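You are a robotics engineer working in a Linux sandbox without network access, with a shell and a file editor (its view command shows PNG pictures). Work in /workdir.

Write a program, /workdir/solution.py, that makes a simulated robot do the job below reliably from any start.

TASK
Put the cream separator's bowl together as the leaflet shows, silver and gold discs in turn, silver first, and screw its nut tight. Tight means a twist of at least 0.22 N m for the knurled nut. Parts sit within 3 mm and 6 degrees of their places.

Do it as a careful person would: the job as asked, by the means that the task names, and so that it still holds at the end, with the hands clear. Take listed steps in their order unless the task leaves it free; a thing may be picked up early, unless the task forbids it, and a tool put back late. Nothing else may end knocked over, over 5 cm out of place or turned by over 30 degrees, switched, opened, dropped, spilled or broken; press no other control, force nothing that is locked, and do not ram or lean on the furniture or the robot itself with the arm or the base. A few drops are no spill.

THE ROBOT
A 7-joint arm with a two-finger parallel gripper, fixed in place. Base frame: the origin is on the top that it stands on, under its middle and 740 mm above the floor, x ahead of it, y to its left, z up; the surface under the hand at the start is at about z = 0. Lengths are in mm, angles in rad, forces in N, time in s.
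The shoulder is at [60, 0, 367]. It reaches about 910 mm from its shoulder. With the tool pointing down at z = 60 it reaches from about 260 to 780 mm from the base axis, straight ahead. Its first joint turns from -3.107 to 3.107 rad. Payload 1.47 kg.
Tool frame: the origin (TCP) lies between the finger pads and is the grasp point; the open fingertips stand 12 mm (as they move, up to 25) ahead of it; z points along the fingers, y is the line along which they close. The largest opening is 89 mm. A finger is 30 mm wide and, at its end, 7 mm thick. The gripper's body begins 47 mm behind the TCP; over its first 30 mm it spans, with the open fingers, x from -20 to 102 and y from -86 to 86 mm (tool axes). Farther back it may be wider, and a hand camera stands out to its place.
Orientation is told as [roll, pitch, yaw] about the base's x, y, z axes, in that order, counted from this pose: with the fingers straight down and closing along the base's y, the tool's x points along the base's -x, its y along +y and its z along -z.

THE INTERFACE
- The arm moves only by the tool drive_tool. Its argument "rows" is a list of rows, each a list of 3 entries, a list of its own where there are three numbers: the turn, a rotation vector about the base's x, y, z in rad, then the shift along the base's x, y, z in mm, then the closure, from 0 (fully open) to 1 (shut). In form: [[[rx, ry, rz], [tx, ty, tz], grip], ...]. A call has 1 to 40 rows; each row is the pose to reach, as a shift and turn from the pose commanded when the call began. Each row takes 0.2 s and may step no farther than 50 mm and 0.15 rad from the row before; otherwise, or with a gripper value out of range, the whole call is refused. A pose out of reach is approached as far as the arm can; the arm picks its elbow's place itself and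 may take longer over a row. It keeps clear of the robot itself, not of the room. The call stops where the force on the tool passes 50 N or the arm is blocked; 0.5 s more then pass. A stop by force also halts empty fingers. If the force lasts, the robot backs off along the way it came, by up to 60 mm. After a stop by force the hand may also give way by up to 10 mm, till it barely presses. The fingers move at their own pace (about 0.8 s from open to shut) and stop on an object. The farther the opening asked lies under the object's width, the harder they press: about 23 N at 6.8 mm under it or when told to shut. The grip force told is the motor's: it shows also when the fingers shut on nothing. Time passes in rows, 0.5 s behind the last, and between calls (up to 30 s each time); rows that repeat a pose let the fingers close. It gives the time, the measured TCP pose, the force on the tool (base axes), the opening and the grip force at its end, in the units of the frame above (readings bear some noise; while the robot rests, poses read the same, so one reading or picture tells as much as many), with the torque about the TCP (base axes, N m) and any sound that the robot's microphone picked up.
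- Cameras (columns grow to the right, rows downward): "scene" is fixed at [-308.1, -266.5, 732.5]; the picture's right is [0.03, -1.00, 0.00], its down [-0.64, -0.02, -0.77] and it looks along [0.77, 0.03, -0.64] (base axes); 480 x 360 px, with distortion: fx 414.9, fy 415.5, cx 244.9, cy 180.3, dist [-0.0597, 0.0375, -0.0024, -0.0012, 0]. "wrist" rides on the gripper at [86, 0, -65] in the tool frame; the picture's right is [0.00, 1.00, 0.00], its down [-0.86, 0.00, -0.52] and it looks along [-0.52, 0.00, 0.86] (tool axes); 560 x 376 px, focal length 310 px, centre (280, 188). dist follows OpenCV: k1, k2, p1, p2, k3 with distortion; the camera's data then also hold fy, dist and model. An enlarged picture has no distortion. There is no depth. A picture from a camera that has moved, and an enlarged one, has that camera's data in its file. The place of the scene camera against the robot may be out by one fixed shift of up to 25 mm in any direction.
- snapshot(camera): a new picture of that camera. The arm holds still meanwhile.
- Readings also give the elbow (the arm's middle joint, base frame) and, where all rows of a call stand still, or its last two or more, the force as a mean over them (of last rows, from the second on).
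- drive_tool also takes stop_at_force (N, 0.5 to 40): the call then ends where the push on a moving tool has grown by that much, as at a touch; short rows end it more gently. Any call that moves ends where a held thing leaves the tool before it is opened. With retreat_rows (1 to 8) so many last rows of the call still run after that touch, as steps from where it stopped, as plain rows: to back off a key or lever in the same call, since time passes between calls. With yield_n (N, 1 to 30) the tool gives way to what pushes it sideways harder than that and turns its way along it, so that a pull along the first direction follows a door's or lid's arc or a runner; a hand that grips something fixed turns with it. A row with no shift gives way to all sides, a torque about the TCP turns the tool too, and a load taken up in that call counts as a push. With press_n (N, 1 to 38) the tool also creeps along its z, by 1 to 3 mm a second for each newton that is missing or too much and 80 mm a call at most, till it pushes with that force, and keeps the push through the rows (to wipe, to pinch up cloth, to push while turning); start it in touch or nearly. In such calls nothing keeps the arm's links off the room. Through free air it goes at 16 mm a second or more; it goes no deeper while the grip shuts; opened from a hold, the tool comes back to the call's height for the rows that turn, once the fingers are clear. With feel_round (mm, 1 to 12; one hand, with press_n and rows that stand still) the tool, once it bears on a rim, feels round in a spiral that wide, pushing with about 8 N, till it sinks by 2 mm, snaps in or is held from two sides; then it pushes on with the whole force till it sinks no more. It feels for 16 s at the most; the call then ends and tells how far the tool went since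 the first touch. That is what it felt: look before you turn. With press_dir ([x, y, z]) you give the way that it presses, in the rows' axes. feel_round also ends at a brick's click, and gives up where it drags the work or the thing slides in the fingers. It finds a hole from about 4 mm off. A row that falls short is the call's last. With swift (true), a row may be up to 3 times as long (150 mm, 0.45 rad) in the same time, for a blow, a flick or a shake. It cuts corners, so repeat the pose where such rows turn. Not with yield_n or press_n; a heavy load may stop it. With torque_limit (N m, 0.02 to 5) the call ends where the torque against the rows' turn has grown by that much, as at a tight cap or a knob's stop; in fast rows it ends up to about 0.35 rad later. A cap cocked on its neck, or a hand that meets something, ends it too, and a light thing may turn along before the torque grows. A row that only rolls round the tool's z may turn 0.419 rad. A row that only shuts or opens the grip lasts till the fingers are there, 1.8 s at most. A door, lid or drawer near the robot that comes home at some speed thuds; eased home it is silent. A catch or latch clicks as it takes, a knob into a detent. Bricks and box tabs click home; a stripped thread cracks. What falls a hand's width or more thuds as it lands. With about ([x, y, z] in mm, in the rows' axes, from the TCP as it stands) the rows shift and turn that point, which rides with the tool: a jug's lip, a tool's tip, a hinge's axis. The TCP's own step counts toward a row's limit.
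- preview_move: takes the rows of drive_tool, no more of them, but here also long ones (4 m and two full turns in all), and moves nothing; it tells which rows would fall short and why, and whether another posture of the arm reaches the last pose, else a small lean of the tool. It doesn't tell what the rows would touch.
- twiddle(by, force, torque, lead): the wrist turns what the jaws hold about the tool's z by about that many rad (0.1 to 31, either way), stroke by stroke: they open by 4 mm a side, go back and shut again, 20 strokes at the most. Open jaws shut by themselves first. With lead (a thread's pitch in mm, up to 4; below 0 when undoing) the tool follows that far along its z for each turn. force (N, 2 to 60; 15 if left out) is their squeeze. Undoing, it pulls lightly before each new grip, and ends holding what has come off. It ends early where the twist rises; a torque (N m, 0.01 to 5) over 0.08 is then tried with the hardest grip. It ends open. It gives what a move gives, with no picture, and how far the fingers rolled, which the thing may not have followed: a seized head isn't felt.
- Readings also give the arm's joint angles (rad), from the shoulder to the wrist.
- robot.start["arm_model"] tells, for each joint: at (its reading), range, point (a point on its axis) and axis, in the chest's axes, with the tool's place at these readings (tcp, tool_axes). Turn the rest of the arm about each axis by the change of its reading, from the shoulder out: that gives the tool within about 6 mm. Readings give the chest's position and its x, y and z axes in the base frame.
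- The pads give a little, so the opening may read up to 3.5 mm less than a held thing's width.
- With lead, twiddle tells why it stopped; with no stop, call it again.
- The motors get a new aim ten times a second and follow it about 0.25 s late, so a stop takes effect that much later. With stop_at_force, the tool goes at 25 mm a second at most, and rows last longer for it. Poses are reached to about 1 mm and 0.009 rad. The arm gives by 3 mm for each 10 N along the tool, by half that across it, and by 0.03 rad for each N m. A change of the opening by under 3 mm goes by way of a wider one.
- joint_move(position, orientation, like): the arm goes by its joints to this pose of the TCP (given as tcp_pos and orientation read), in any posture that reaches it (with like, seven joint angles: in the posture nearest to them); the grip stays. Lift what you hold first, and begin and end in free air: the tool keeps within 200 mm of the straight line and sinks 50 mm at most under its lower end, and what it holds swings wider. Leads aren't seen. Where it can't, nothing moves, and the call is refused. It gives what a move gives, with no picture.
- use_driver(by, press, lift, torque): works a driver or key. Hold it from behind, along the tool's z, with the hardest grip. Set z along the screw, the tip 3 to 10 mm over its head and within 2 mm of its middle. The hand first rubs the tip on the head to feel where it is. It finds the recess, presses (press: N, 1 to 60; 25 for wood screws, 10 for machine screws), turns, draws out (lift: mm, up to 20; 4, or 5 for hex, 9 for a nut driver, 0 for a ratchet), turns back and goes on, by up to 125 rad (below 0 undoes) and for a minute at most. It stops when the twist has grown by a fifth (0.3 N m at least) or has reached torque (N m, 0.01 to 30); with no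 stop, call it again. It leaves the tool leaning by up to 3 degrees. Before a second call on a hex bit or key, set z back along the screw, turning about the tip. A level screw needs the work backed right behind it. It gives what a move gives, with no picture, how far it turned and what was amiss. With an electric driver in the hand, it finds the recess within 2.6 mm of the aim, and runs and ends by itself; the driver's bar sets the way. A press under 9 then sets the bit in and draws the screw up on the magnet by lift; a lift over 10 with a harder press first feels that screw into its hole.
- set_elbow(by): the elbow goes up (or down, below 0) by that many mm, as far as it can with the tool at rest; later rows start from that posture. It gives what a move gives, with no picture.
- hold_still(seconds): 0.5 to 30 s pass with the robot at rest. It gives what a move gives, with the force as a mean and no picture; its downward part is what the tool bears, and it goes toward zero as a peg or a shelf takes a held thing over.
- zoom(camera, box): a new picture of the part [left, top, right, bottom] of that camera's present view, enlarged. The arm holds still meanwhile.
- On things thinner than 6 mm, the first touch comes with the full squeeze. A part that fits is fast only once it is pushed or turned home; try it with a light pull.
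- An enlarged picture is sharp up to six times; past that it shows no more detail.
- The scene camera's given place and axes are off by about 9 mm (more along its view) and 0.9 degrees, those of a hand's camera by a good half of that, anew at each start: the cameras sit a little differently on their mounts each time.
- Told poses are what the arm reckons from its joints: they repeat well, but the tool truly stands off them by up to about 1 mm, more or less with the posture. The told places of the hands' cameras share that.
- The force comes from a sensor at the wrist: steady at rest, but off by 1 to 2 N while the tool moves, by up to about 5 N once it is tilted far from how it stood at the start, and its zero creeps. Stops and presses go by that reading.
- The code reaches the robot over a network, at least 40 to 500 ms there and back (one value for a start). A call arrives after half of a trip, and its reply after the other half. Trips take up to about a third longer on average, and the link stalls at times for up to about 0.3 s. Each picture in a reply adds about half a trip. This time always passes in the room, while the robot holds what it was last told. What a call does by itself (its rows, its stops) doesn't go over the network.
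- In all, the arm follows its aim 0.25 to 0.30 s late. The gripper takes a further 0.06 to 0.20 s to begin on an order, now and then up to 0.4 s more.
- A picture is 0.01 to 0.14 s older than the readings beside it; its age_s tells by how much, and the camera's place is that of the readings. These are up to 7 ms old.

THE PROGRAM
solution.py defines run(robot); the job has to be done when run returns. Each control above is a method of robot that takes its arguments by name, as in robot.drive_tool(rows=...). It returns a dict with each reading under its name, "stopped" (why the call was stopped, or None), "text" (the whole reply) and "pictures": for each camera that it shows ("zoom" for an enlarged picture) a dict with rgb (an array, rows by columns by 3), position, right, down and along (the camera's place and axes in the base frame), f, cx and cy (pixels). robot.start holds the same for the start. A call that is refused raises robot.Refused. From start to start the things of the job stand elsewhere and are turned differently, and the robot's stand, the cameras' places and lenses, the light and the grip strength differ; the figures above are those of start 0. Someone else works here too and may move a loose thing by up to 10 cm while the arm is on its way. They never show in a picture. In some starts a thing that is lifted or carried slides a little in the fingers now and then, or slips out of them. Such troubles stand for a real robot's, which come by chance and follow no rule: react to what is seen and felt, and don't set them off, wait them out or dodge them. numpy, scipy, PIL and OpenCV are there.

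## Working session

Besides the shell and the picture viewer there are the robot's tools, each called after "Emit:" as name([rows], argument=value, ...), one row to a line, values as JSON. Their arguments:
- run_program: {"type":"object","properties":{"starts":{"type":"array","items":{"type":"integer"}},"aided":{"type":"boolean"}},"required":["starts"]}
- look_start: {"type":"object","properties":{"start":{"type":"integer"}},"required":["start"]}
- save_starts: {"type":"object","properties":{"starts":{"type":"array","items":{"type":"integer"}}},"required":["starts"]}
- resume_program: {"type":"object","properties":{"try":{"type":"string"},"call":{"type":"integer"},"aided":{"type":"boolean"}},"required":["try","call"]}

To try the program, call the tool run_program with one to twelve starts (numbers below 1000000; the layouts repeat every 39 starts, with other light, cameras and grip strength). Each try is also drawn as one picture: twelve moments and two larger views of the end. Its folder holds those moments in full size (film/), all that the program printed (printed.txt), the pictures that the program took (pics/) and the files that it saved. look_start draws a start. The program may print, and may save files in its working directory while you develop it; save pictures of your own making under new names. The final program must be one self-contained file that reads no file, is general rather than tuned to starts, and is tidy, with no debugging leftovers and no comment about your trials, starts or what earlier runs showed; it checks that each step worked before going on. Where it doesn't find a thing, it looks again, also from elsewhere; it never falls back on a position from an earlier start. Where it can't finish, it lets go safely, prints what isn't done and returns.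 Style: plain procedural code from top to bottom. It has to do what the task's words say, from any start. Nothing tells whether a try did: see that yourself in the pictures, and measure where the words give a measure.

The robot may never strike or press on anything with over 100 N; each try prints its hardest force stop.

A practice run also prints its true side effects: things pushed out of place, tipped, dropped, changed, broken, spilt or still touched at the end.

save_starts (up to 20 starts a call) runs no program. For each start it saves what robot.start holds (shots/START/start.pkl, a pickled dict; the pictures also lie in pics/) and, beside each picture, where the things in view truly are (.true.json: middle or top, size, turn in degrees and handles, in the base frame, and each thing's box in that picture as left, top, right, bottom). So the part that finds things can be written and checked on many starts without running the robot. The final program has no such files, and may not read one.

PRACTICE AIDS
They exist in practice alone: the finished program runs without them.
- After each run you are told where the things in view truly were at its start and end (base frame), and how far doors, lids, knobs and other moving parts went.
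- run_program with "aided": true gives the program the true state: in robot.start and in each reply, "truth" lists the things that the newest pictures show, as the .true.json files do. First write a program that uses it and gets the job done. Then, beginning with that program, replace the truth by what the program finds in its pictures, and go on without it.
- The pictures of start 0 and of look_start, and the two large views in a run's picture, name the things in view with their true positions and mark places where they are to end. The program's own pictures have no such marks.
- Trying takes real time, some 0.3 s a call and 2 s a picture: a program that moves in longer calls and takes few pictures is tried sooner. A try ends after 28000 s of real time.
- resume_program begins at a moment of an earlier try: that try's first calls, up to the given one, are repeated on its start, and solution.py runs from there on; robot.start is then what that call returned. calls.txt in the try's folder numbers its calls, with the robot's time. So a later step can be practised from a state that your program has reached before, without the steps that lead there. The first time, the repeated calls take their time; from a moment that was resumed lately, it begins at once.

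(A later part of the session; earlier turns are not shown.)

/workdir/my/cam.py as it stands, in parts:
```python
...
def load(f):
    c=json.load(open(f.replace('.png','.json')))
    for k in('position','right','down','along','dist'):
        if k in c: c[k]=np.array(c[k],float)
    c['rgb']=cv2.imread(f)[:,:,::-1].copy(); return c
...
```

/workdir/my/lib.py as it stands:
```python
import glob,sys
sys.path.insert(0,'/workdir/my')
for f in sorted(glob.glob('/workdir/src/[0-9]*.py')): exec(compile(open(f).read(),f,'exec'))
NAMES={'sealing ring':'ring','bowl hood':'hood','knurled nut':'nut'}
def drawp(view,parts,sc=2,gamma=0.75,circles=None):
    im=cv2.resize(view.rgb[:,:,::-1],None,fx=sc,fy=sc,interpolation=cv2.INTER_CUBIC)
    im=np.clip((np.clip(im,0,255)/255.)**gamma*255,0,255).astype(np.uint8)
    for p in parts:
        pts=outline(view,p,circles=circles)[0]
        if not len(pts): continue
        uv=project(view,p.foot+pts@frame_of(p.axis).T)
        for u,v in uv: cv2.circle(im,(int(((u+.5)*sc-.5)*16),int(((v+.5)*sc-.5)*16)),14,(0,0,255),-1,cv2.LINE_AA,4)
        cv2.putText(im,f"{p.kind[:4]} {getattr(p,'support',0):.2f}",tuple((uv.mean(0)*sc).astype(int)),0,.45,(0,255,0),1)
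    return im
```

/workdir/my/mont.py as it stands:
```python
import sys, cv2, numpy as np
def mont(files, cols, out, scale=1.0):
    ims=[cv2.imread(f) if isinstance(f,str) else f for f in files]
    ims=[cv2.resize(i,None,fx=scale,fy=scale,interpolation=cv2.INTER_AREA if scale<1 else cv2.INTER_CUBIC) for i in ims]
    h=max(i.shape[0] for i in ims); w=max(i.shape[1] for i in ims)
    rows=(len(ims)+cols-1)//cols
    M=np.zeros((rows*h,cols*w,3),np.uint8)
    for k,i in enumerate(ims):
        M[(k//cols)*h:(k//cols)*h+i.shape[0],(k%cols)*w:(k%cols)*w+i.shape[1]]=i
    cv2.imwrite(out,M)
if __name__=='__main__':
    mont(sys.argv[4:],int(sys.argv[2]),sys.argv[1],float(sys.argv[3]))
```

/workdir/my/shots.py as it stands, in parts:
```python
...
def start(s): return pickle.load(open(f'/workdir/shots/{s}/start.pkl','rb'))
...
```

```bash
cd /workdir && cat src/40_find.py
```

```text
# ---------------------------------------------------------------- taking stock

def apart(one, other):
    return np.linalg.norm(one.foot[:2] - other.foot[:2])


def round_about(job, place, skip=None):
    """The known parts near a place."""
    return [part for part in job.parts + job.bowl if part is not skip and np.linalg.norm(part.foot[:2] - place[:2]) < 150]


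def forget(job, part):
    job.parts = [other for other in job.parts if other is not part]


def is_missing(job, kind):
    return sum(part.kind == kind for part in job.parts + job.bowl) < ASSEMBLY.count(kind)


def overlaps(part, others):
    return any(apart(part, other) < radius_of(part.kind) + radius_of(other.kind) - 6 for other in others)


def sightings_in(view):
    """Every part that the picture seems to show, each with the pixel of its middle."""
    found = [part for kind in SHAPES for part in detect(view, kind, least=0.5)]
    for part in found:
        part.view, part.level = view, np.mean(SHAPES[part.kind].edges, axis=0)[1]
        part.pixel = project(view, part.foot + part.level * UP)
    return found


def grouped(sightings, within):
    """The sightings that different pictures agree on, the best confirmed group first."""
    groups = []
    for part in sorted(sightings, key=lambda part: -part.score):
        part.foot = ground_point(part.view, part.pixel, SHAPES[part.kind].rests + part.level) - part.level * UP
        same = [group for group in groups if group[0].kind == part.kind and apart(group[0], part) < within]
        if not same:
            groups.append([part])
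        elif all(other.view is not part.view for other in same[0]):
            same[0].append(part)
    groups = [group for group in groups if len(group) > 1]
    return sorted(groups, key=lambda group: -sum(part.score ** 2 for part in group))


def stock_of(groups):
    """The groups that can be real: no more of a kind than there are, and no two in one place."""
    kept = []
    for group in groups:
        part = group[0]
        wanted = sum(other[0].kind == part.kind for other in kept) < (["base"] + ASSEMBLY).count(part.kind)
        if wanted and not overlaps(part, [other[0] for other in kept]):
            kept.append(group)
    return kept


def calibrate(job, views, groups):
    """Find how the camera really sits on the hand, from parts seen in several pictures."""
    def misses(mount):
        for view in views:
            remount(view, mount)
        places = [np.array([ground_point(part.view, part.pixel, SHAPES[part.kind].rests + part.level)
                            for part in group]) for group in groups]
        return np.r_[np.ravel([miss for place in places for miss in place - place.mean(0)]), mount / MOUNT_SPREAD]

    job.mount = least_squares(misses, job.mount, x_scale=MOUNT_SPREAD, loss="soft_l1", f_scale=0.6).x
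    for view in views:
        remount(view, job.mount)
        view.clear[:] = ~covered(view, view.in_the_way)


def board_in_scene(job):
    """Roughly where the blue drying board lies, from the fixed camera."""
    view = make_view(job.robot.start["pictures"]["scene"])
    tint = chroma(cv2.GaussianBlur(view.rgb, (0, 0), 1)) - bench_tint(view)
    blue = ((tint[..., 1] - tint[..., 0] > 0.5) & (tint[..., 0] < -0.12)).astype(np.uint8)
    count, _, sizes, middles = cv2.connectedComponentsWithStats(blue)
    return ground_point(view, middles[1 + sizes[1:, 4].argmax()], 10)[:2] if count > 1 else pose_of(job.robot.start)[0][:2]


def mark_area(job, places):
    """Note the area that is known to be free of walls: these places and the robot's own."""
    job.places += [place[:2] for place in places]
    job.area = ConvexHull([SHOULDER + [0, 20], SHOULDER - [0, 20]] + job.places).equations


def survey(job):
    """Look over the bench from above till the base and every part have shown in two pictures."""
    board = board_in_scene(job)
    mark_area(job, [board, pose_of(job.robot.start)[0]])
    middle = SHOULDER + 480 * unit(board - SHOULDER)
    stations = [(middle, 520, 1.4), (middle, 520, -1.4), (board, 480, None), (pose_of(job.robot.start)[0], 520, None)]
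    views, sightings, base, stock = [], [], None, []
    while stations and (len(views) < 4 or len(stock) < 1 + len(ASSEMBLY)):
        views.append(look_down(job, *stations.pop(0)))
        job.tint = views[0].tint
        sightings += sightings_in(views[-1])
        stock = stock_of(grouped(sightings, 28))
        if len(views) > 2 and stock:
            for within in (28, 10):
                calibrate(job, views, stock_of(grouped(sightings, within)))
            stock = stock_of(grouped(sightings, 5))
        bases = [group[0] for group in stock if group[0].kind == "base"]
        if bases and base is None:
            base = bases[0].foot[:2]
            mark_area(job, [base])
            around = [base + 170 * circle(1, 0, 5, heading_of(base))[k, :2] for k in (0, 2, 3, 1, 4)]
            stations = ([(base, 320, 0.0), (base, 520, None), (board, 480, None)]
                        + [(place, 480, None) for place in around] + [(board, 520, 0.0)])
    found = [Record(kind=group[0].kind, foot=np.median([part.foot for part in group], axis=0), axis=UP)
             for group in stock]
    job.bowl = [part for part in found if part.kind == "base"]
    job.parts = [part for part in found if part.kind != "base"]
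    mark_area(job, [part.foot for part in found])
    if not job.bowl:
        raise Trouble("the bowl's base was not found")
    job.perches = [part.foot.copy() for part in found if SHAPES[part.kind].rests > 0]
    views += [look_down(job, part.foot, 520) for part in found if part.kind == "ring"]
    mark_fixtures(job, views)
    mark_leaflet(job, views)
    mark_bare_bench(job, views)


def wood_yaw(view, middle, points):
    """The yaw at which these points round a middle lie best on wood, and how well they do."""
    yaws = np.radians(np.arange(0, 180, 2))
    redness = np.clip(chroma(cv2.GaussianBlur(view.rgb, (0, 0), 1))[..., 0] - view.tint[0], 0, 0.2) * view.clear
    placings = middle + points @ turn(np.outer(yaws, UP)).transpose(0, 2, 1)
    scores = sample(redness.astype(np.float32), project(view, placings)).mean(1)
    return yaws[scores.argmax()], scores.max()


def mark_fixtures(job, views):
    """Note the base's block, the drying board and its pegs as obstacles."""
    base = job.bowl[0].foot
    view = min(views, key=lambda view: np.linalg.norm(view.position - base))
    yaw, _ = wood_yaw(view, base, np.vstack([circle(r, 25, 4, np.pi / 4 + k) for r in (54, 59) for k in (-0.1, 0, 0.1)]))
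    job.fixtures.append([*base[:2], 51, 51, yaw, 0, 25])
    job.pegs = [part.foot[:2].copy() for part in job.parts if part.kind in PLAIN_DISCS]
    job.fixtures += [[*peg, 0, 0, 0, 12, 44] for peg in job.pegs]
    if len(job.pegs) > 2:
        middle, axes = np.mean(job.pegs, axis=0), np.linalg.eigh(np.cov(np.transpose(job.pegs)))[1]
        halves = np.abs((job.pegs - middle) @ axes).max(0) + 33
        job.fixtures.append([*middle, *halves, np.arctan2(axes[1, 0], axes[0, 0]), 0, 9])


def mark_rest(job, view, ring):
    """Note the wooden rails that the ring lies on as obstacles."""
    along = np.arange(-44, 45, 4.0)
    bars = np.array([(x, y, 0) for x in along for y in (-23, 23)] + [(0, 1.1 * y, 0) for y in along])
    yaw, score = wood_yaw(view, ring.foot, bars[np.abs(np.linalg.norm(bars, axis=1) - 36) > 6])
    if score > 0.06:
        across = 23 * np.array([-np.sin(yaw), np.cos(yaw)])
        job.rest = [[*(ring.foot[:2] + side * across), *halves, yaw, 0, 12]
                    for side, halves in ((-1, (45, 4)), (1, (45, 4)), (0, (5, 50)))]


def unexplained(job, view, colour, height):
    """The cells of the bench, taken at this height, where a picture has this colour and no known thing."""
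    blocks = [surface_of(part) for part in job.parts + job.bowl if colour == SHAPES[part.kind].colour]
    if colour == "grey":
        blocks += [np.r_[peg, 0] + np.vstack([circle(13, z, 12) for z in (8, 44)]) for peg in job.pegs]
        blocks += [surface_of(job.bowl[0])]
    known = cv2.dilate(covered(view, blocks + view.in_the_way).astype(np.uint8), np.ones((5, 5))) > 0
    return sample((coloured(view, colour) & ~known).astype(np.float32), project(view, GROUND + height * UP)) > 0.5


def mark_leaflet(job, views):
    """Map the distance to the leaflet, which shows as a wide white patch, and to all that lies behind it."""
    paper = np.zeros(GROUND.shape[:2], np.uint8)
    cells = [(part.foot[:2] - WORKSPACE[0]) / CELL for part in job.parts + job.bowl]
    for view in views:
        grey = cv2.morphologyEx(unexplained(job, view, "grey", 0).astype(np.uint8), cv2.MORPH_OPEN, np.ones((2, 2)))
        for patch in cv2.findContours(grey, cv2.RETR_EXTERNAL, cv2.CHAIN_APPROX_SIMPLE)[0]:
            hull = cv2.convexHull(patch)
            holds_part = any(cv2.pointPolygonTest(hull, cell.tolist(), False) > 0 for cell in cells)
            if cv2.contourArea(patch) * CELL ** 2 > 5000 and not holds_part:
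                behind = hull + (200 * unit(hull - cells[-1])).astype(hull.dtype)
                cv2.fillConvexPoly(paper, cv2.convexHull(np.vstack([hull, behind])), 1)
    outside, inside = (cv2.distanceTransform(mask, cv2.DIST_L2, 5) for mask in (1 - paper, paper))
    job.leaflet = CELL * np.minimum(outside - inside, 400)


def mark_bare_bench(job, views):
    """Add the widest bare stretches of bench near the parts to the known area, as places to set a part down."""
    seen = bare = 0
    for view in views:
        pixels = project(view, GROUND)
        shown = sample(view.clear, pixels) > 0.99
        tint = sample(chroma(cv2.GaussianBlur(view.rgb, (0, 0), 2)), pixels) - view.tint
        seen, bare = seen + shown, bare + shown * (np.abs(tint).max(-1) < 0.075)
    bare = cv2.medianBlur(((bare > 0.7 * seen) & (job.leaflet > 0)).astype(np.uint8), 7)
    room = CELL * cv2.distanceTransform(bare, cv2.DIST_L2, 5)
    worth = (np.minimum(room, 140) - np.abs(np.linalg.norm(GROUND[..., :2] - SHOULDER, axis=-1) - 480) / 5
             - np.maximum(beyond_area(job, GROUND), 0) / 5)
    for _ in range(2):
        cell = np.unravel_index(np.argmax(worth * (room > 90)), worth.shape)
        if room[cell] > 90:
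            mark_area(job, [GROUND[cell]])
        room[np.linalg.norm(GROUND - GROUND[cell], axis=-1) < 150] = 0


def update_parts(job, view):
    """Bring the list of loose parts up to date with a picture, since someone may have moved one."""
    doubtful = []
    for part in job.parts:
        others = round_about(job, part.foot, part)
        if outline(view, part, others)[3] > 0.55 and not getattr(part, "tumbled", False):
            again = fit_part([view], part, (20, 20, 0.01, 1e-4), (3, 1.5, 0.8), others)
            if again.support > 0.5 and shows_colour([view], again, others):
                part.foot = again.foot
            else:
                doubtful.append(part)
                print("   doubtful", part.kind, part.foot.round(), round(again.support, 2))  # DEBUG
    for part in doubtful:
        forget(job, part)
    seen = [part for kind in GRASPS if is_missing(job, kind) for part in detect(view, kind)]
    for part in sorted(seen, key=lambda part: -part.score):
        if (is_missing(job, part.kind) and not overlaps(part, job.parts + job.bowl)
                and before_leaflet(job, part.foot[None])[0] > 0):
            print("   found", part.kind, part.foot.round(), round(part.score, 2))  # DEBUG
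            part.foot[2] = SHAPES[part.kind].rests
            job.parts.append(part)
            mark_area(job, [part.foot])


def examine(job, kind, place):
    """Look at a place from three sides. Returns the part of this kind that lies there, in any pose, or None."""
    for _ in range(2):
        views = []
        for side in (2.0, 0.0, -2.0):
            aim_camera(job, place, 300, 0.1, side)
            views.append(look(job, place, 2 * reach_of(kind) + 95))
        part = tumbled_in(views, kind, place, round_about(job, place))
        print("   examine", kind, place.round(), part and (middle_of(part).round(1), part.axis.round(2), round(part.support, 2)))  # DEBUG
        if part is None or part.support < 0.4:
            return None
        if np.linalg.norm(middle_of(part) - place) < 32:
            break
        place = np.r_[middle_of(part)[:2], max(middle_of(part)[2], 20)]
    return settled(part) if part.support > (0.45 if kind == "hood" else 0.6) else None


def stray_spots(job, view, kind, near):
    """Places where a picture shows something new of this part's colour, the likeliest first."""
    colour, height = SHAPES[kind].colour, max(reach_of(kind) - 8, 20)
    cells = unexplained(job, view, colour, height) & (job.leaflet > 0)
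    cells = cv2.morphologyEx(cells.astype(np.uint8), cv2.MORPH_OPEN, np.ones((1, 1) if colour == "red" else (3, 3)))
    cells = cv2.morphologyEx(cells, cv2.MORPH_CLOSE, np.ones((5, 5)))
    _, _, sizes, middles = cv2.connectedComponentsWithStats(cells)
    spots, areas = np.c_[WORKSPACE[0] + CELL * middles, np.full(len(middles), height)], sizes[:, 4] * CELL ** 2
    worth = np.sqrt(np.minimum(areas, 1500)) - np.linalg.norm(spots[:, :2] - near[:2], axis=1) / 15
    likely = (areas > 120) & (areas < 15000) & (beyond_area(job, spots) < 280)
    return [spots[k] for k in np.argsort(-worth) if likely[k]]


def search(job, kind, near):
    """Look for a part that is not where it was: round a place first, then all over the bench. Returns it or None."""
    base, tried = job.bowl[0].foot, []
    for number, station in enumerate([near, near, base, *job.pegs[:1], *(base + circle(280, 0, 5, heading_of(base)))]):
        view = look_down(job, station, 500, 1.4 * (-1) ** number)
        for spot in stray_spots(job, view, kind, near)[:3]:
            if all(np.linalg.norm(spot - other) > 25 for other in tried) and np.linalg.norm(spot[:2] - SHOULDER) < 860:
                tried.append(spot)
                part = examine(job, kind, spot)
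                if part is not None:
                    return part
    return None
```

```bash
cd /workdir && cat src/50_job.py; cat mk.sh mkx.sh; cat my/dev.py my/exp_slip.py
```

```text
# ---------------------------------------------------------------- picking up

def held_point(grasp, y):
    return np.array([grasp.x, y, finger_tip(grasp.width) - grasp.depth])


def rescue_grasps(kind):
    """Every way to pinch a part, with a cost for a shallow bite and for a lean that the hand could not undo."""
    radii, heights = np.array(SHAPES[kind].body).T
    grasps = []
    for (level, width, floor), tilt in product(PINCHES[kind], np.arange(-31, 32) / 10):
        lean = abs(tilt - np.clip(tilt, *HAND_TILTS))
        toward_palm = (radii * abs(np.sin(tilt)) + (heights - level) * np.cos(tilt)).max()
        for x, depth in ((0, 9), (-7, 6), (7, 6), (0, 4), (-10, 3), (10, 3), (0, 1.2)):
            pad = [level + (side - x) * np.sin(tilt) - (depth - back) * np.cos(tilt) for side in (-15, 15) for back in (0, 35)]
            if min(pad) > floor and toward_palm + depth < finger_tip(width) + 43:
                cost = 30 / (1 + min(depth, 15 - abs(x))) + 12 * lean + 30 * (lean > RIGHTS_ITSELF[kind])
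                grasps.append(Record(level=level, x=x, ys=GRASPS[kind].ys, depth=depth, width=width,
                                     opening=width + 16, tilt=tilt, cost=cost))
    return grasps


def grasp_options(job, part, grasp, y, boxes):
    """The hand's poses for this grasp round the part's axis, rated by the room that the hand has."""
    spot, point = part.foot + grasp.level * part.axis, held_point(grasp, y)
    tools = frame_of(part.axis) @ hand_axes(heading_of(spot) + AZIMUTHS, grasp.tilt)
    tools = tools[(tools[:, 2, 2] < -0.3) & (np.abs(tools[:, 2, 1]) < 0.55)]
    if not len(tools):
        return []
    tcps = spot - tools @ point
    costs, depths = hand_crowding(job, tcps, tools, grasp.opening, boxes)
    tips = tcps[:, 2] + tools[:, 2, 2] * finger_tip(grasp.width) - np.abs(tools[:, 2, :2]) @ [15, grasp.width / 2 + 5]
    shut_depths = np.maximum(hand_crowding(job, tcps, tools, grasp.width, boxes)[1], -tips)
    costs += 10 * shut_depths + getattr(grasp, "cost", 0)
    for failed in job.failed:
        costs += 20 * ((tools * failed).sum((1, 2)) > 2.75)
    return [Record(grasp=grasp, point=point, tcp=tcp, tool=tool, cost=cost, depth=depth)
            for tcp, tool, cost, depth in zip(tcps, tools, costs, np.maximum(depths, shut_depths))]


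def best_grasp(job, part, grasps):
    """The best of these grasps: the hand's pose at the part, and its pose and posture high above it."""
    boxes = obstacles(job, [part])
    options = [option for grasp in grasps for y in grasp.ys for option in grasp_options(job, part, grasp, y, boxes)]
    options.sort(key=lambda option: option.cost)
    options = options[:150] + options[150:1500:9]
    if not options:
        return Record(cost=np.inf, depth=np.inf)
    tcps, tools = (np.array([getattr(option, name) for option in options]) for name in ("tcp", "tool"))
    angles, high_cost = rate_poses(job, overhead(tcps, tools), tools, WIDEST)
    costs = [option.cost for option in options] + rate_arm(job, tcps, tools, boxes)[1] + high_cost
    best = np.argmin(costs + effort(job, angles))
    return Record(**{**vars(options[best]), "cost": costs[best], "angles": angles[best]})


def plan_grasp(job, part):
    """The grasp for the way onto the spindle if there is room and reach for it, else one to move the part with."""
    plan = best_grasp(job, part, [GRASPS[part.kind]])
    if plan.depth > 1 or plan.cost > UNREACHABLE:
        plan = min(plan, best_grasp(job, part, rescue_grasps(part.kind)), key=lambda plan: plan.cost)
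    return plan


def holding(job, grasp):
    return max(grasp.width - 4.5, 1.2) < job.reading["grip_width"] < grasp.width + 4


def take_hold(job, part):
    """One try at gripping a part where it lies. Returns how it lies in the hand, or None."""
    plan, tumbled = plan_grasp(job, part), getattr(part, "tumbled", False)
    travel(job, overhead(plan.tcp, plan.tool), plan.tool, plan.angles)
    set_fingers(job, WIDEST if part.kind == "ring" else plan.grasp.opening)
    view = look(job)
    update_parts(job, view)
    if not any(part is other for other in job.parts):
        return None
    if part.kind == "ring" and not tumbled:
        mark_rest(job, view, part)
    plan = plan_grasp(job, part)
    grasp, tool = plan.grasp, plan.tool
    job.failed.append(tool)
    print(f"pick {part.kind} at {part.foot.round(1)} cost {plan.cost:.1f} depth {plan.depth:.1f} grasp {grasp.level, grasp.x, grasp.depth, float(grasp.tilt)} z {tool[2].round(2)}")  # DEBUG
    back = unit(UP - tool[2, 1] * tool[:, 1])
    before = plan.tcp + 42 * back
    if np.linalg.norm(swing_between(pose_of(job.reading)[1], tool)) > 0.3:
        travel(job, overhead(before, tool), tool, plan.angles)
    job.opening = grasp.opening
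    if not (drive(job, [(overhead(before, tool), tool), (before + 80 * tumbled * UP, tool)])
            and (not tumbled or drive(job, [(before, tool)], step=5, stop_at_force=6))):
        return None

    freedom = (20, 20, 0.01, 1e-4) if not tumbled else (2.5, 2.5, 0.01, 1e-4) if abs(part.axis[2]) == 1 else (2, 2, 2, 0.03)
    close = fit_part([look(job)], part, freedom, (4, 2, 1, 0.8), round_about(job, part.foot, part))
    tcp = close.foot + grasp.level * close.axis - tool @ plan.point
    print(f"   close {(tcp - plan.tcp).round(1)} {close.support:.2f} shown {close.shown:.2f}")  # DEBUG
    if close.support < (0.3 if tumbled else 0.5):
        return None
    drive(job, [(tcp + 36 * back, tool), (tcp, tool)], step=5, stop_at_force=4)
    short = (job.reading["tcp_pos"] - tcp) @ back
    if short < grasp.depth + 3:
        set_fingers(job, 0)
    print(f"   short {short:.1f} width {job.reading['grip_width']} F {job.reading['ft_force']}")  # DEBUG
    if not holding(job, grasp):
        return None
    forget(job, part)
    job.failed.pop()
    if not tumbled and part.foot[2] > 0:
        job.perches.append(close.foot)
    tcp, tool = pose_of(job.reading)
    axis = close.axis @ tool
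    foot = (close.foot + grasp.level * close.axis - tcp) @ tool * [1, 0, 1] + [0, plan.point[1], 0] - grasp.level * axis
    return Record(kind=part.kind, grasp=grasp, foot=foot, axis=axis)


def in_room(job, held):
    """Where the held part is now."""
    tcp, tool = pose_of(job.reading)
    return Record(kind=held.kind, foot=tcp + tool @ held.foot, axis=tool @ held.axis,
                  tumbled=held.grasp is not GRASPS[held.kind])


def lift(job, held):
    """Lift the held part above everything, clear of the robot's plate. Tells whether it came along."""
    part = in_room(job, held)
    tcp, tool = pose_of(job.reading)
    away = part.foot[:2] - np.clip(part.foot[:2], *PLATE)
    away = np.r_[unit(away) * max(radius_of(held.kind) + 18 - np.linalg.norm(away), 0), 0]
    height = max(CARRY_HEIGHT - surface_of(part)[:, 2].min(), 30)
    free = drive(job, [(tcp + (height if on_spindle(job, part) else 25) * UP, tool)], step=5, stop_at_force=12)
    if free and not on_spindle(job, part):
        free = drive(job, [(tcp + 28 * UP + away, tool), (tcp + height * UP + away, tool)], step=25)
    return free and holding(job, held.grasp)


def measure_held(job, held):
    """Correct how the part lies in the hand, since it may have slid. Returns it, or None if it isn't made out."""
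    view, guess = look(job), in_room(job, held)
    tcp, tool = pose_of(job.reading)
    circles = None if guess.tumbled else SHAPES[held.kind].edges + [(36, 43)] * (held.kind == "hood")
    part = fit_part([view], guess, (5, 5, 2, 0.1), (5, 2.5, 1.2, 0.7), circles=circles)
    if part.support < 0.55:
        pinch = guess.foot + held.grasp.level * guess.axis
        for angle, x, z in product((-0.4, -0.2, 0, 0.2, 0.4), (-6, 0, 6), (-4, 0, 4, 8)):
            axis = turn(angle * tool[:, 1]) @ guess.axis
            slid = Record(**{**vars(guess), "foot": pinch + tool @ [x, 0, z] - held.grasp.level * axis, "axis": axis})
            slid = fit_part([view], slid, (5, 5, 3, 0.15), (5, 2.5, 1.2, 0.7), circles=circles)
            part = slid if slid.support > max(part.support, 0.55) and slid.shown > 0.3 else part
    print(f"   held moved {((part.foot - tcp) @ tool - held.foot).round(1)} tilt {(part.axis @ tool - held.axis).round(3)} {part.support:.2f}")  # DEBUG
    if part.support < 0.4:
        return None
    held.foot, held.axis = (part.foot - tcp) @ tool, part.axis @ tool
    return part


def let_go(job, opening):
    set_fingers(job, opening)
    rise(job)


# ---------------------------------------------------------------- setting down for a better grip

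def free_spots(job):
    """Places on the bench with the most room round them."""
    spots = GROUND[::12, ::12].reshape(-1, 3).astype(float)
    room = np.min([beside(spots, obstacles(job)).min(1), before_leaflet(job, spots), 110 - beyond_area(job, spots)], axis=0)
    worth = (np.minimum(room, 130) - np.abs(np.linalg.norm(spots[:, :2] - SHOULDER, axis=1) - 480) / 6
             - 200 * (beyond_area(job, spots) > 20))
    best = []
    for spot in spots[np.argsort(-worth)[:60]]:
        if all(np.linalg.norm(spot - other) > 50 for other in best):
            best.append(spot)
    return best[:6]


def resting_tcp(held, tool, spot):
    """Where the TCP is when the held part, with the hand turned so, rests on this spot."""
    part = Record(kind=held.kind, foot=tool @ held.foot, axis=tool @ held.axis)
    return spot - np.r_[middle_of(part)[:2], surface_of(part)[:, 2].min()]


def plan_setting_down(job, held):
    """Where and how to set the held part down as upright as can be: on its peg or rest, else on the bench."""
    upright, rests = np.arctan2(held.axis[0], -held.axis[2]), SHAPES[held.kind].rests
    perches = [foot for foot in job.perches if rests and abs(foot[2] - rests) < 1
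               and not overlaps(Record(kind=held.kind, foot=foot), job.parts)]
    options = []
    for tilt in {float(np.clip(upright, *share * HAND_TILTS)) for share in (1, 0.92, 0.75)}:
        lean = abs(tilt - upright)
        for spot, azimuth in product(perches[-1:] * int(lean == 0) + free_spots(job), AZIMUTHS[::2]):
            tool = upright_tool(held, azimuth, tilt) if lean == 0 else hand_axes(azimuth, tilt)
            cost = 12 * lean + 30 * (lean > RIGHTS_ITSELF[held.kind]) + 30 * (spot[2] < rests)
            options.append(Record(spot=spot, tool=tool, tcp=resting_tcp(held, tool, spot), cost=cost))
    tcps, tools = (np.array([getattr(option, name) for option in options]) for name in ("tcp", "tool"))
    angles, high_cost = rate_poses(job, overhead(tcps, tools) + 40 * UP, tools, held.grasp.width)
    costs = [option.cost for option in options] + rate_poses(job, tcps, tools, held.grasp.opening)[1] + high_cost
    best = np.argmin(costs + effort(job, angles))
    return Record(**{**vars(options[best]), "cost": costs[best], "angles": angles[best]})


def set_down(job, held):
    """Set the held part down by feel. One that still leans is rolled over its lowest edge toward upright."""
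    plan = plan_setting_down(job, held)
    tool = plan.tool
    tcp, _ = pose_of(job.reading)
    shift(job, np.maximum(overhead(*pose_of(job.reading)) + 40 * UP - tcp, 0))
    travel(job, overhead(plan.tcp, tool) + 40 * UP, tool, plan.angles)
    if not holding(job, held.grasp):
        return
    measure_held(job, held)
    tcp = resting_tcp(held, tool, plan.spot)
    print(f"set down at {plan.spot.round(1)} cost {plan.cost:.1f} z {tool[2].round(2)} axis {(tool @ held.axis).round(2)}")  # DEBUG
    if drive(job, [(overhead(tcp, tool), tool), (tcp + 45 * UP, tool)], step=30):
        drive(job, [(tcp - 3 * UP, tool)], step=4, stop_at_force=4)
    part = in_room(job, held)
    print(f"   lowest {surface_of(part)[:, 2].min():.1f} w {job.reading['grip_width']} {job.reading['stopped']}"[:70])  # DEBUG
    if part.axis[2] < 0.9 and holding(job, held.grasp):
        edge = min(surface_of(part), key=lambda point: point[2])
        lever = part.foot + held.grasp.level * part.axis - edge
        shift(job, turn(0.3 * unit(np.cross(part.axis, UP))) @ lever - lever - 1.5 * UP, step=3, stop_at_force=12)
        print(f"   rolled {job.reading['tcp_pos']} w {job.reading['grip_width']} F {job.reading['ft_force']} {job.reading['stopped']}"[:120])  # DEBUG


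# ---------------------------------------------------------------- putting on the spindle

def on_spindle(job, part):
    return apart(part, job.bowl[0]) < (20 if part.kind == "ring" else 12)


def upright_tool(held, azimuth, tilt):
    """Tool axes, at about this azimuth and tilt, with which the held part stands upright."""
    tool = hand_axes(azimuth, tilt)
    return frame_of(tool @ held.axis).T @ tool


def plan_placing(job, held, level):
    """The hand's pose and posture beside the spindle, from where the camera sees both it and the held part."""
    base = job.bowl[0].foot
    azimuths = heading_of(base) + AZIMUTHS
    tools = np.array([upright_tool(held, azimuth, held.grasp.tilt) for azimuth in azimuths])
    stand_off = (radius_of(held.kind) + 28) * np.c_[np.cos(azimuths), np.sin(azimuths), 0 * azimuths]
    waiting = base + CARRY_HEIGHT * UP - stand_off - tools @ held.foot
    _, low_cost = rate_poses(job, base + level * UP - tools @ held.foot, tools, held.grasp.release, job.bowl)
    angles, high_cost = rate_poses(job, waiting, tools, held.grasp.width, job.bowl)
    best = np.argmin(low_cost + high_cost + 2 * effort(job, angles))
    return Record(tcp=waiting[best], tool=tools[best], angles=angles[best])


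def find_spindle(job, view, others=()):
    """The spindle's foot as this picture has it."""
    circles = [(18.3, 117.5), (5.6, SPINDLE_TOP)] if job.bowl[-1].kind == "hood" else None
    hiding = [part for part in job.bowl[1:] if part.kind != "hood"]
    return fit_part([view], job.bowl[0], (10, 10, 0.01, 1e-4), (3, 1.5, 0.8), [*others, *hiding], circles)


def lower(job, held, level):
    """Lower the held part by feel till its foot is at this level or it goes no farther. Tells the level reached."""
    reached = in_room(job, held).foot[2]
    for force in (5, 7, 9, 11, 11):
        give = 0.2 * np.array(job.reading["ft_force"]) * [1, 1, 0] * (force > 5)
        tcp, tool = pose_of(job.reading)
        drive(job, [(tcp + give, tool), (tcp + give + (level - reached) * UP, tool)], step=3.5, stop_at_force=force)
        before, reached = reached, in_room(job, held).foot[2]
        print(f"   reached {reached:.1f} of {level} F {job.reading['ft_force']} w {job.reading['grip_width']} {(job.reading['stopped'] or '')[:30]}")  # DEBUG
        if reached < level + 3.5 or not holding(job, held.grasp) or (force > 7 and before - reached < 1.5):
            break
    return reached


def nut_has_caught(job):
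    """Set the held nut on the thread, feeling round and turning it if need be, and try it with a light pull."""
    for feel in (False, True):
        shift(job, -14 * UP, step=2, stop_at_force=6)
        if feel:
            order(job, "drive_tool", rows=[[[0, 0, 0], [0, 0, 0], 1]] * 10, press_n=10, feel_round=5)
            order(job, "drive_tool", rows=[[[0, 0, -0.1 * k], [0, 0, 0], 1] for k in range(1, 9)], press_n=6, torque_limit=0.2)
        print("   nut on", job.reading["tcp_pos"], job.reading["ft_force"], job.reading["grip_width"], (job.reading["stopped"] or "")[:150])  # DEBUG
        if not holding(job, GRASPS["nut"]):
            return False
        height = job.reading["tcp_pos"][2]
        shift(job, (5 + 5 * feel) * UP, step=1, stop_at_force=5)
        print("   pull", job.reading["tcp_pos"], job.reading["ft_force"], (job.reading["stopped"] or "")[:60])  # DEBUG
        if job.reading["stopped"] and job.reading["tcp_pos"][2] < height + 3.5 and holding(job, GRASPS["nut"]):
            return True
    return False


def screw_down(job):
    """Screw the nut down and tight. One that binds on the way is undone again. Tells whether it is home."""
    rolled, height = 0.0, job.reading["tcp_pos"][2]
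    for _ in range(5):
        reply = order(job, "twiddle", by=12, lead=1.5, torque=0.35, force=15)
        rolled += reply["fingers rolled"]
        print("   twiddle", reply["fingers rolled"], reply["tcp_pos"], reply["stopped"])  # DEBUG
        if reply["stopped"]:
            break
    tight = "torque" in (reply["stopped"] or "")
    if tight and rolled < 20:
        reply = order(job, "twiddle", by=-rolled - 4, lead=-1.5, force=15)
        print("   undo", reply["fingers rolled"], reply["tcp_pos"], reply["stopped"], reply["grip_width"])  # DEBUG
    return tight and rolled >= 20 and reply["tcp_pos"][2] < height - 4.5


def put_on(job, held, seat):
    """Bring the held part over the spindle and down to its seat. Tells whether it was left there."""
    grasp = held.grasp
    level = seat + (grasp.falls or -1.5)
    for _ in range(3):
        plan = plan_placing(job, held, level)
        if not arc_to(job, plan.tcp, plan.tool) and holding(job, grasp):
            travel(job, plan.tcp, plan.tool, plan.angles)
        part = measure_held(job, held) if holding(job, grasp) else None
        if part is None or abs(np.arctan2(held.axis[0], -held.axis[2]) - grasp.tilt) > (0.2 if grasp.tilt else 0.08):
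            return False
        spindle = find_spindle(job, look(job, job.bowl[0].foot + 90 * UP, 80), [part])
        print(f"   spindle {(spindle.foot - job.bowl[0].foot).round(1)} {spindle.support:.2f}")  # DEBUG
        tcp, tool = pose_of(job.reading)
        righting = frame_of(part.axis).T if grasp.tilt else np.eye(3)
        over, tool = spindle.foot - righting @ (part.foot - tcp), righting @ tool
        if not (drive(job, [(over + CARRY_HEIGHT * UP, tool), (over + (SPINDLE_TOP + 9) * UP, tool)])
                and drive(job, [(over + (SPINDLE_TOP + 6) * UP, tool)])):
            return False
        home = nut_has_caught(job) if held.kind == "nut" else lower(job, held, level) < level + 4
        if home and holding(job, grasp):
            home = held.kind != "nut" or screw_down(job)
            if home:
                set_fingers(job, grasp.release)
                tcp, tool = pose_of(job.reading)
                drive(job, [(np.r_[tcp[:2], plan.tcp[2]], tool), (plan.tcp, plan.tool)])
            return home
        if not (holding(job, grasp) and lift(job, held)):
            return False
    return False


def seated(job, part, seat, within):
    return apart(part, job.bowl[0]) < 4 and abs(part.foot[2] - seat - 1) < within and part.axis[2] > 0.995


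def looks_seated(job, kind, seat):
    """Whether a picture from beside the spindle shows the part on its seat."""
    view = look(job, job.bowl[0].foot + 80 * UP, 95)
    base = find_spindle(job, view)
    guess = Record(kind=kind, foot=base.foot + seat * UP, axis=UP)
    part = fit_part([view], guess, (1.5, 1.5, 4, 0.1), (3, 1.5, 0.8), job.bowl[:2])
    print(f"   seat {(part.foot - guess.foot).round(1)} tilt {part.axis[:2].round(3)} {part.support:.2f}")  # DEBUG
    return part.support > 0.45 and seated(job, part, seat, 5) and shows_colour([view], part, job.bowl[:2])


# ---------------------------------------------------------------- the job

def find_again(job, kind, seat, place):
    """Find a part that has left the hand or has been touched, starting where it was last, and list it."""
    rise(job)
    set_fingers(job, WIDEST)
    base = job.bowl[0].foot
    if np.linalg.norm(place[:2] - base[:2]) < 30:
        place = base + (seat + height_of(kind) / 2 + 15) * UP
    else:
        place = np.r_[place[:2], max(reach_of(kind) - 8, 24)]
    part = examine(job, kind, place) or search(job, kind, place)
    if part is not None:
        part.stray = True
        job.parts.append(part)
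        mark_area(job, [part.foot])


def next_part(job, kind):
    """The part of this kind to take next: a stray one, else the nearest to the bowl."""
    return min([part for part in job.parts if part.kind == kind], default=None,
               key=lambda part: apart(part, job.bowl[0]) - 1000 * getattr(part, "stray", False))


def fit_on(job, kind, seat):
    """Put a part of this kind on the bowl, and go on till it is seen to sit there."""
    job.failed = []
    for _ in range(12):
        if next_part(job, kind) is None:
            find_again(job, kind, seat, pose_of(job.reading)[0])
        part = next_part(job, kind)
        if part is None:
            raise Trouble(f"the {kind} was not found")
        if seated(job, part, seat, 4) and (kind != "nut" or job.tight):
            forget(job, part)
            return
        held = take_hold(job, part)
        if held is None:
            let_go(job, max(job.opening, GRASPS[kind].opening))
            if any(part is other for other in job.parts):
                forget(job, part)
                find_again(job, kind, seat, middle_of(part))
            continue
        if kind == "nut" and on_spindle(job, part) and nut_has_caught(job):
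            job.tight = screw_down(job)
        elif lift(job, held):
            if held.grasp is GRASPS[kind] and put_on(job, held, seat):
                job.tight = kind == "nut"
                if looks_seated(job, kind, seat):
                    return
            elif holding(job, held.grasp) and (in_room(job, held).foot[2] > SPINDLE_TOP + 12 or lift(job, held)):
                set_down(job, held)
        print("LEFT", kind, in_room(job, held).foot.round(), job.reading["grip_width"], job.reading["stopped"])  # DEBUG
        place = middle_of(in_room(job, held))
        set_fingers(job, held.grasp.opening)
        find_again(job, kind, seat, place)
    raise Trouble(f"the {kind} could not be put on")


def run(robot):
    job = Record(robot=robot, reading=robot.start, opening=WIDEST, arm=arm_model(robot.start), mount=np.zeros(6),
                 tint=None, parts=[], bowl=[], places=[], pegs=[], fixtures=list(ROBOT_BOXES), rest=[],
                 leaflet=np.full(GROUND.shape[:2], 400, np.float32), tight=False)
    try:
        survey(job)
        print("mount", (job.mount * [1, 1, 1, 1e3, 1e3, 1e3]).round(1), "base", job.bowl[0].foot.round(1), len(job.parts), job.reading["time_s"])  # DEBUG
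        for kind, seat in zip(ASSEMBLY, SEATS):
            fit_on(job, kind, seat)
            job.bowl.append(Record(kind=kind, foot=job.bowl[0].foot + seat * UP, axis=UP))
        print("The bowl is together and its nut is tight.")
    except Trouble as trouble:
        print(f"Stopped: {trouble}. Not put on: {', '.join(ASSEMBLY[len(job.bowl[1:]):])}.")
    let_go(job, WIDEST)
cd /workdir; cat src/[0-9]*.py my/dev.py > solution.py; python3 -m py_compile solution.py
cd /workdir; cat src/[0-9]*.py my/exp_$1.py my/dev.py > solution.py; python3 -m py_compile solution.py


import pickle as _pickle, time as _time
class _Log:
    def __init__(s, robot):
        s.robot, s.start, s.Refused, s.log = robot, robot.start, robot.Refused, [('start', {}, robot.start)]
    def __getattr__(s, name):
        def call(**k):
            try: r = getattr(s.robot, name)(**k)
            except s.robot.Refused as e:
                s.log.append((name, k, str(e))); print('REFUSED', name, str(e)[:200]); raise
            s.log.append((name, k, r)); return r
        return call
_run = run
def run(robot):
    logged = _Log(robot)
    import builtins, io
    out = io.StringIO(); real = builtins.print
    builtins.print = lambda *a, **k: real(f'[{len(logged.log)-1}]', *a, file=out)
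    try: _run(logged)
    except Exception as e:
        import traceback
        out.write(traceback.format_exc()); real('FAILED', repr(e))
    finally:
        builtins.print = real; open('out.txt', 'w').write(out.getvalue()); real(out.getvalue().splitlines()[-1])
        for name, k, r in logged.log:
            if isinstance(r, dict) and r.get('pictures'):
                for p in r['pictures'].values(): p['rgb'] = cv2.imencode('.png', np.asarray(p['rgb']))[1]
        _pickle.dump(logged.log, open('log.pkl', 'wb'))


import sys as _sys
_order, _take_hold = order, take_hold
_S = Record(rng=None, armed=None, done={}, held=None)
_P = {"ring": .7, "distributor": .7, "silver disc": .2, "gold disc": .2, "necked disc": .7, "hood": .7, "nut": .7}
def take_hold(job, part):
    if _S.rng is None: _S.rng = np.random.default_rng(int(abs(job.robot.start["pictures"]["wrist"]["rgb"].astype(int).sum())))
    held = _take_hold(job, part); _S.armed = None; _S.held = held
    key = (part.kind, len(job.bowl))
    if held is not None and key not in _S.done:
        _S.done[key] = 1
        if _S.rng.random() < _P[part.kind]: _S.armed = _S.rng.choice(["lift", "arc_to"])
    return held
def order(job, control, **k):
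    if _S.armed and control == "drive_tool" and "stop_at_force" not in k and _sys._getframe(2).f_code.co_name == _S.armed and len(k["rows"]) > 2:
        rows = [list(r) for r in k["rows"]]; j = _S.rng.integers(0, max(len(rows) - 3, 1))
        for r in rows[j:]: r[2] = 1 - min(_S.held.grasp.width + 14, 89) / 89
        print("DROP", _S.held.kind, _S.armed, j, len(rows)); _S.armed = None
        _order(job, control, rows=rows + rows[-1:] * 2)
        return _order(job, control, rows=[[[0, 0, 0], [0, 0, 0], 1]] * 6)
    return _order(job, control, **k)
```

```bash
cd /workdir && ls; ls my; ls shots | head -50; cat my/rj.py my/sumr.py my/calls.py; ls runs | tail -30
```

```text
__pycache__
mk.sh
mkx.sh
my
pics
runs
shots
solution.py
src
src_v1
start0
a.py
b.py
bases.json
cal2.npy
calls.py
cam.py
cases.py
dev.py
exp2.py
exp3.py
exp_drop.py
exp_slip.py
explib.py
geo.py
kin.py
lib.py
m1.png
m2.png
mont.py
rep.py
replay.py
rj.py
shots.py
sub.py
sumr.py
t.py
t2.py
t3.py
t4.py
t5.py
tpose.py
0
1
10
11
12
13
14
15
16
17
18
19
2
20
21
22
23
24
25
26
27
28
29
3
30
31
32
33
34
35
36
37
38
4
5
6
7
8
9
from replay import *
from mont import mont
import lib
def surveyed(run):
    log=getlog(run); f=Fake(log)
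    job = Record(robot=f, reading=f.start, opening=WIDEST, arm=arm_model(f.start), mount=np.zeros(6),tint=None, parts=[], bowl=[], places=[], pegs=[], fixtures=list(ROBOT_BOXES), rest=[],leaflet=np.full(GROUND.shape[:2], 400, np.float32), tight=False, failed=[])
    views=[]; ld=lib.look_down
    def look_down2(job,*a):
        i=[k for k in range(f.i+1,len(log)) if log[k][0]=='snapshot'][0]
        job.reading=log[i-1][2]; f.i=i-1; views.append(look(job)); return views[-1]
    lib.look_down=look_down2
    try: lib.survey(job)
    finally: lib.look_down=ld
    return log,job,views
def plan(job,views,pts=(),sc=1.0):
    tot=0;n=0
    for v in views:
        uv=project(v,GROUND); c=sample(v.clear,uv)[...,None]>.99; tot=tot+sample(v.rgb,uv)*c; n=n+c
    im=np.clip((tot/np.maximum(n,1))[:,:,::-1]*1.2,0,255).astype(np.uint8)
    im[abs(job.leaflet)<3]=(0,0,255); im[(abs(beside(GROUND,np.array(job.fixtures+job.rest)))<1.5).any(-1)]=(0,255,0); im[abs(beyond_area(job,GROUND))<1.5]=(255,0,255)
    for s in free_spots(job): cv2.circle(im,tuple(((s[:2]-WORKSPACE[0])/CELL).astype(int)),4,(255,255,0),-1)
    for p,r in pts: cv2.circle(im,tuple(((p[:2]-WORKSPACE[0])/CELL).astype(int)),int(r/CELL),(0,255,255),1)
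    return im[::-1].copy()
"""Compact summary of tries: only the unusual lines."""
import sys,glob,re
import numpy as np
def nums(s): return [float(x) for x in re.findall(r'-?\d+\.?\d*(?:e-?\d+)?',s)]
for d in sorted(glob.glob(f'/workdir/runs/{sys.argv[1]}*')):
    try: L=open(d+'/out.txt').read().splitlines()
    except Exception as e: print(d,e); continue
    print('==',d.split('/')[-1],L[0][:100]); last=''; lp=None; seats=[]
    for i,l in enumerate(L[1:],1):
        b=l.split('] ',1)[-1].strip(); n=nums(b); odd=True
        if b.startswith('pick'): last=l; odd=nums(b.split('cost')[1])[0]>14
        elif b.startswith('close'): odd=max(map(abs,n[:3]))>2 or n[3]<.6
        elif b.startswith('short'): odd=abs(n[0])>2.5
        elif b.startswith('held'): odd=max(map(abs,n[:3]))>3.5 or max(map(abs,n[3:6]))>.09 or n[6]<.58
        elif b.startswith('spindle'): odd=max(map(abs,n[:2]))>2.2 or n[3]<.45
        elif b.startswith('reached'): odd=(n[0]>n[1]+4) and not L[i+1].split('] ',1)[-1].strip().startswith('reached')
        elif b.startswith('seat'): odd=abs(n[2]-1)>4 or max(map(abs,n[3:5]))>.07 or n[5]<.55
        elif b.startswith(('nut on','pull')): odd='stopped' not in b
        elif b.startswith('twiddle'): odd='None' not in b
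        elif b.startswith('The bowl'): odd=False; print('   OK')
        if odd:
            if last and last is not lp and not b.startswith(('pick','twiddle')): print('  ',last[:62]); 
            lp=last; print('  ',l[:170])
from rep import *
import sys
log=pickle.load(open(f'/workdir/runs/{sys.argv[1]}/log.pkl','rb'))
rng=range(int(sys.argv[2]),min(int(sys.argv[3])+1,len(log))) if len(sys.argv)>3 else [i for i,(n,k,r) in enumerate(log) if isinstance(r,str) or (r.get('stopped') and 'as much as was asked' not in r['stopped'])]
for i in rng:
    n,k,r=log[i]
    a={x:(y if x!='rows' else (len(y),np.round(y[-1][1],1).tolist(),round(y[-1][2],2))) for x,y in k.items() if x not in('like','box','orientation','position')}
    if isinstance(r,str): print(i,n,a,'REFUSED',r[:150]); continue
    print(i,n,a,*([r['time_s'],r['tcp_pos'],r['orientation'],'F',r['ft_force'],'w',r['grip_width'],(r.get('stopped') or '').replace('the force on the tool changed by as much as was asked','TOUCH').split('; the commanded')[0][:200]] if 'tcp_pos' in r else []), r.get('sound') or '')
009_start7
009_start9
010_start0
010_start7
011_start1
011_start15
011_start3
011_start5
011_start7
011_start9
012_start0
012_start3
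013_start1
013_start9
014_start10
014_start15
014_start24
014_start34
014_start36
014_start4
014_start6
014_start8
015_start11
015_start12
015_start13
015_start14
015_start16
015_start17
016_start12
017_start16
```

View /workdir/start0/pics/000_scene.png

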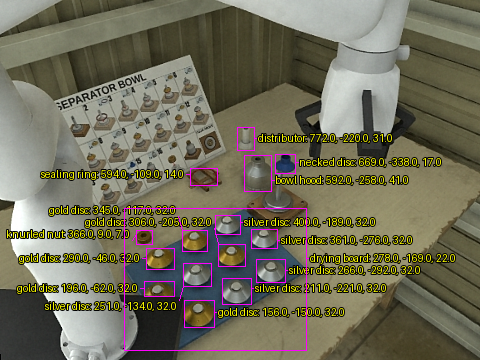

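```bash
cd /workdir/my && ls ../shots/12 ../shots/12/* && python3 -c "
import cv2,numpy as np,glob,pickle
ims=[]
for s in range(39):
    st=pickle.load(open(f'../shots/{s}/start.pkl','rb'))
    im=np.asarray(st['pictures']['scene']['rgb'])[...,:3][:,:,::-1].copy()
    im=cv2.resize(im,(288,216),interpolation=cv2.INTER_AREA); cv2.putText(im,str(s),(4,20),0,.7,(0,0,255),2); ims.append(im)
ims.append(ims[0]*0)
cv2.imwrite('m1.png',np.vstack([np.hstack(ims[i:i+5]) for i in range(0,20,5)]))
cv2.imwrite('m2.png',np.vstack([np.hstack(ims[i:i+5]) for i in range(20,40,5)]))
"
```

```text
../shots/12/start.pkl

../shots/12:
pics
start.pkl

../shots/12/pics:
000_scene.json
000_scene.png
000_scene.true.json
000_wrist.json
000_wrist.png
000_wrist.true.json
```

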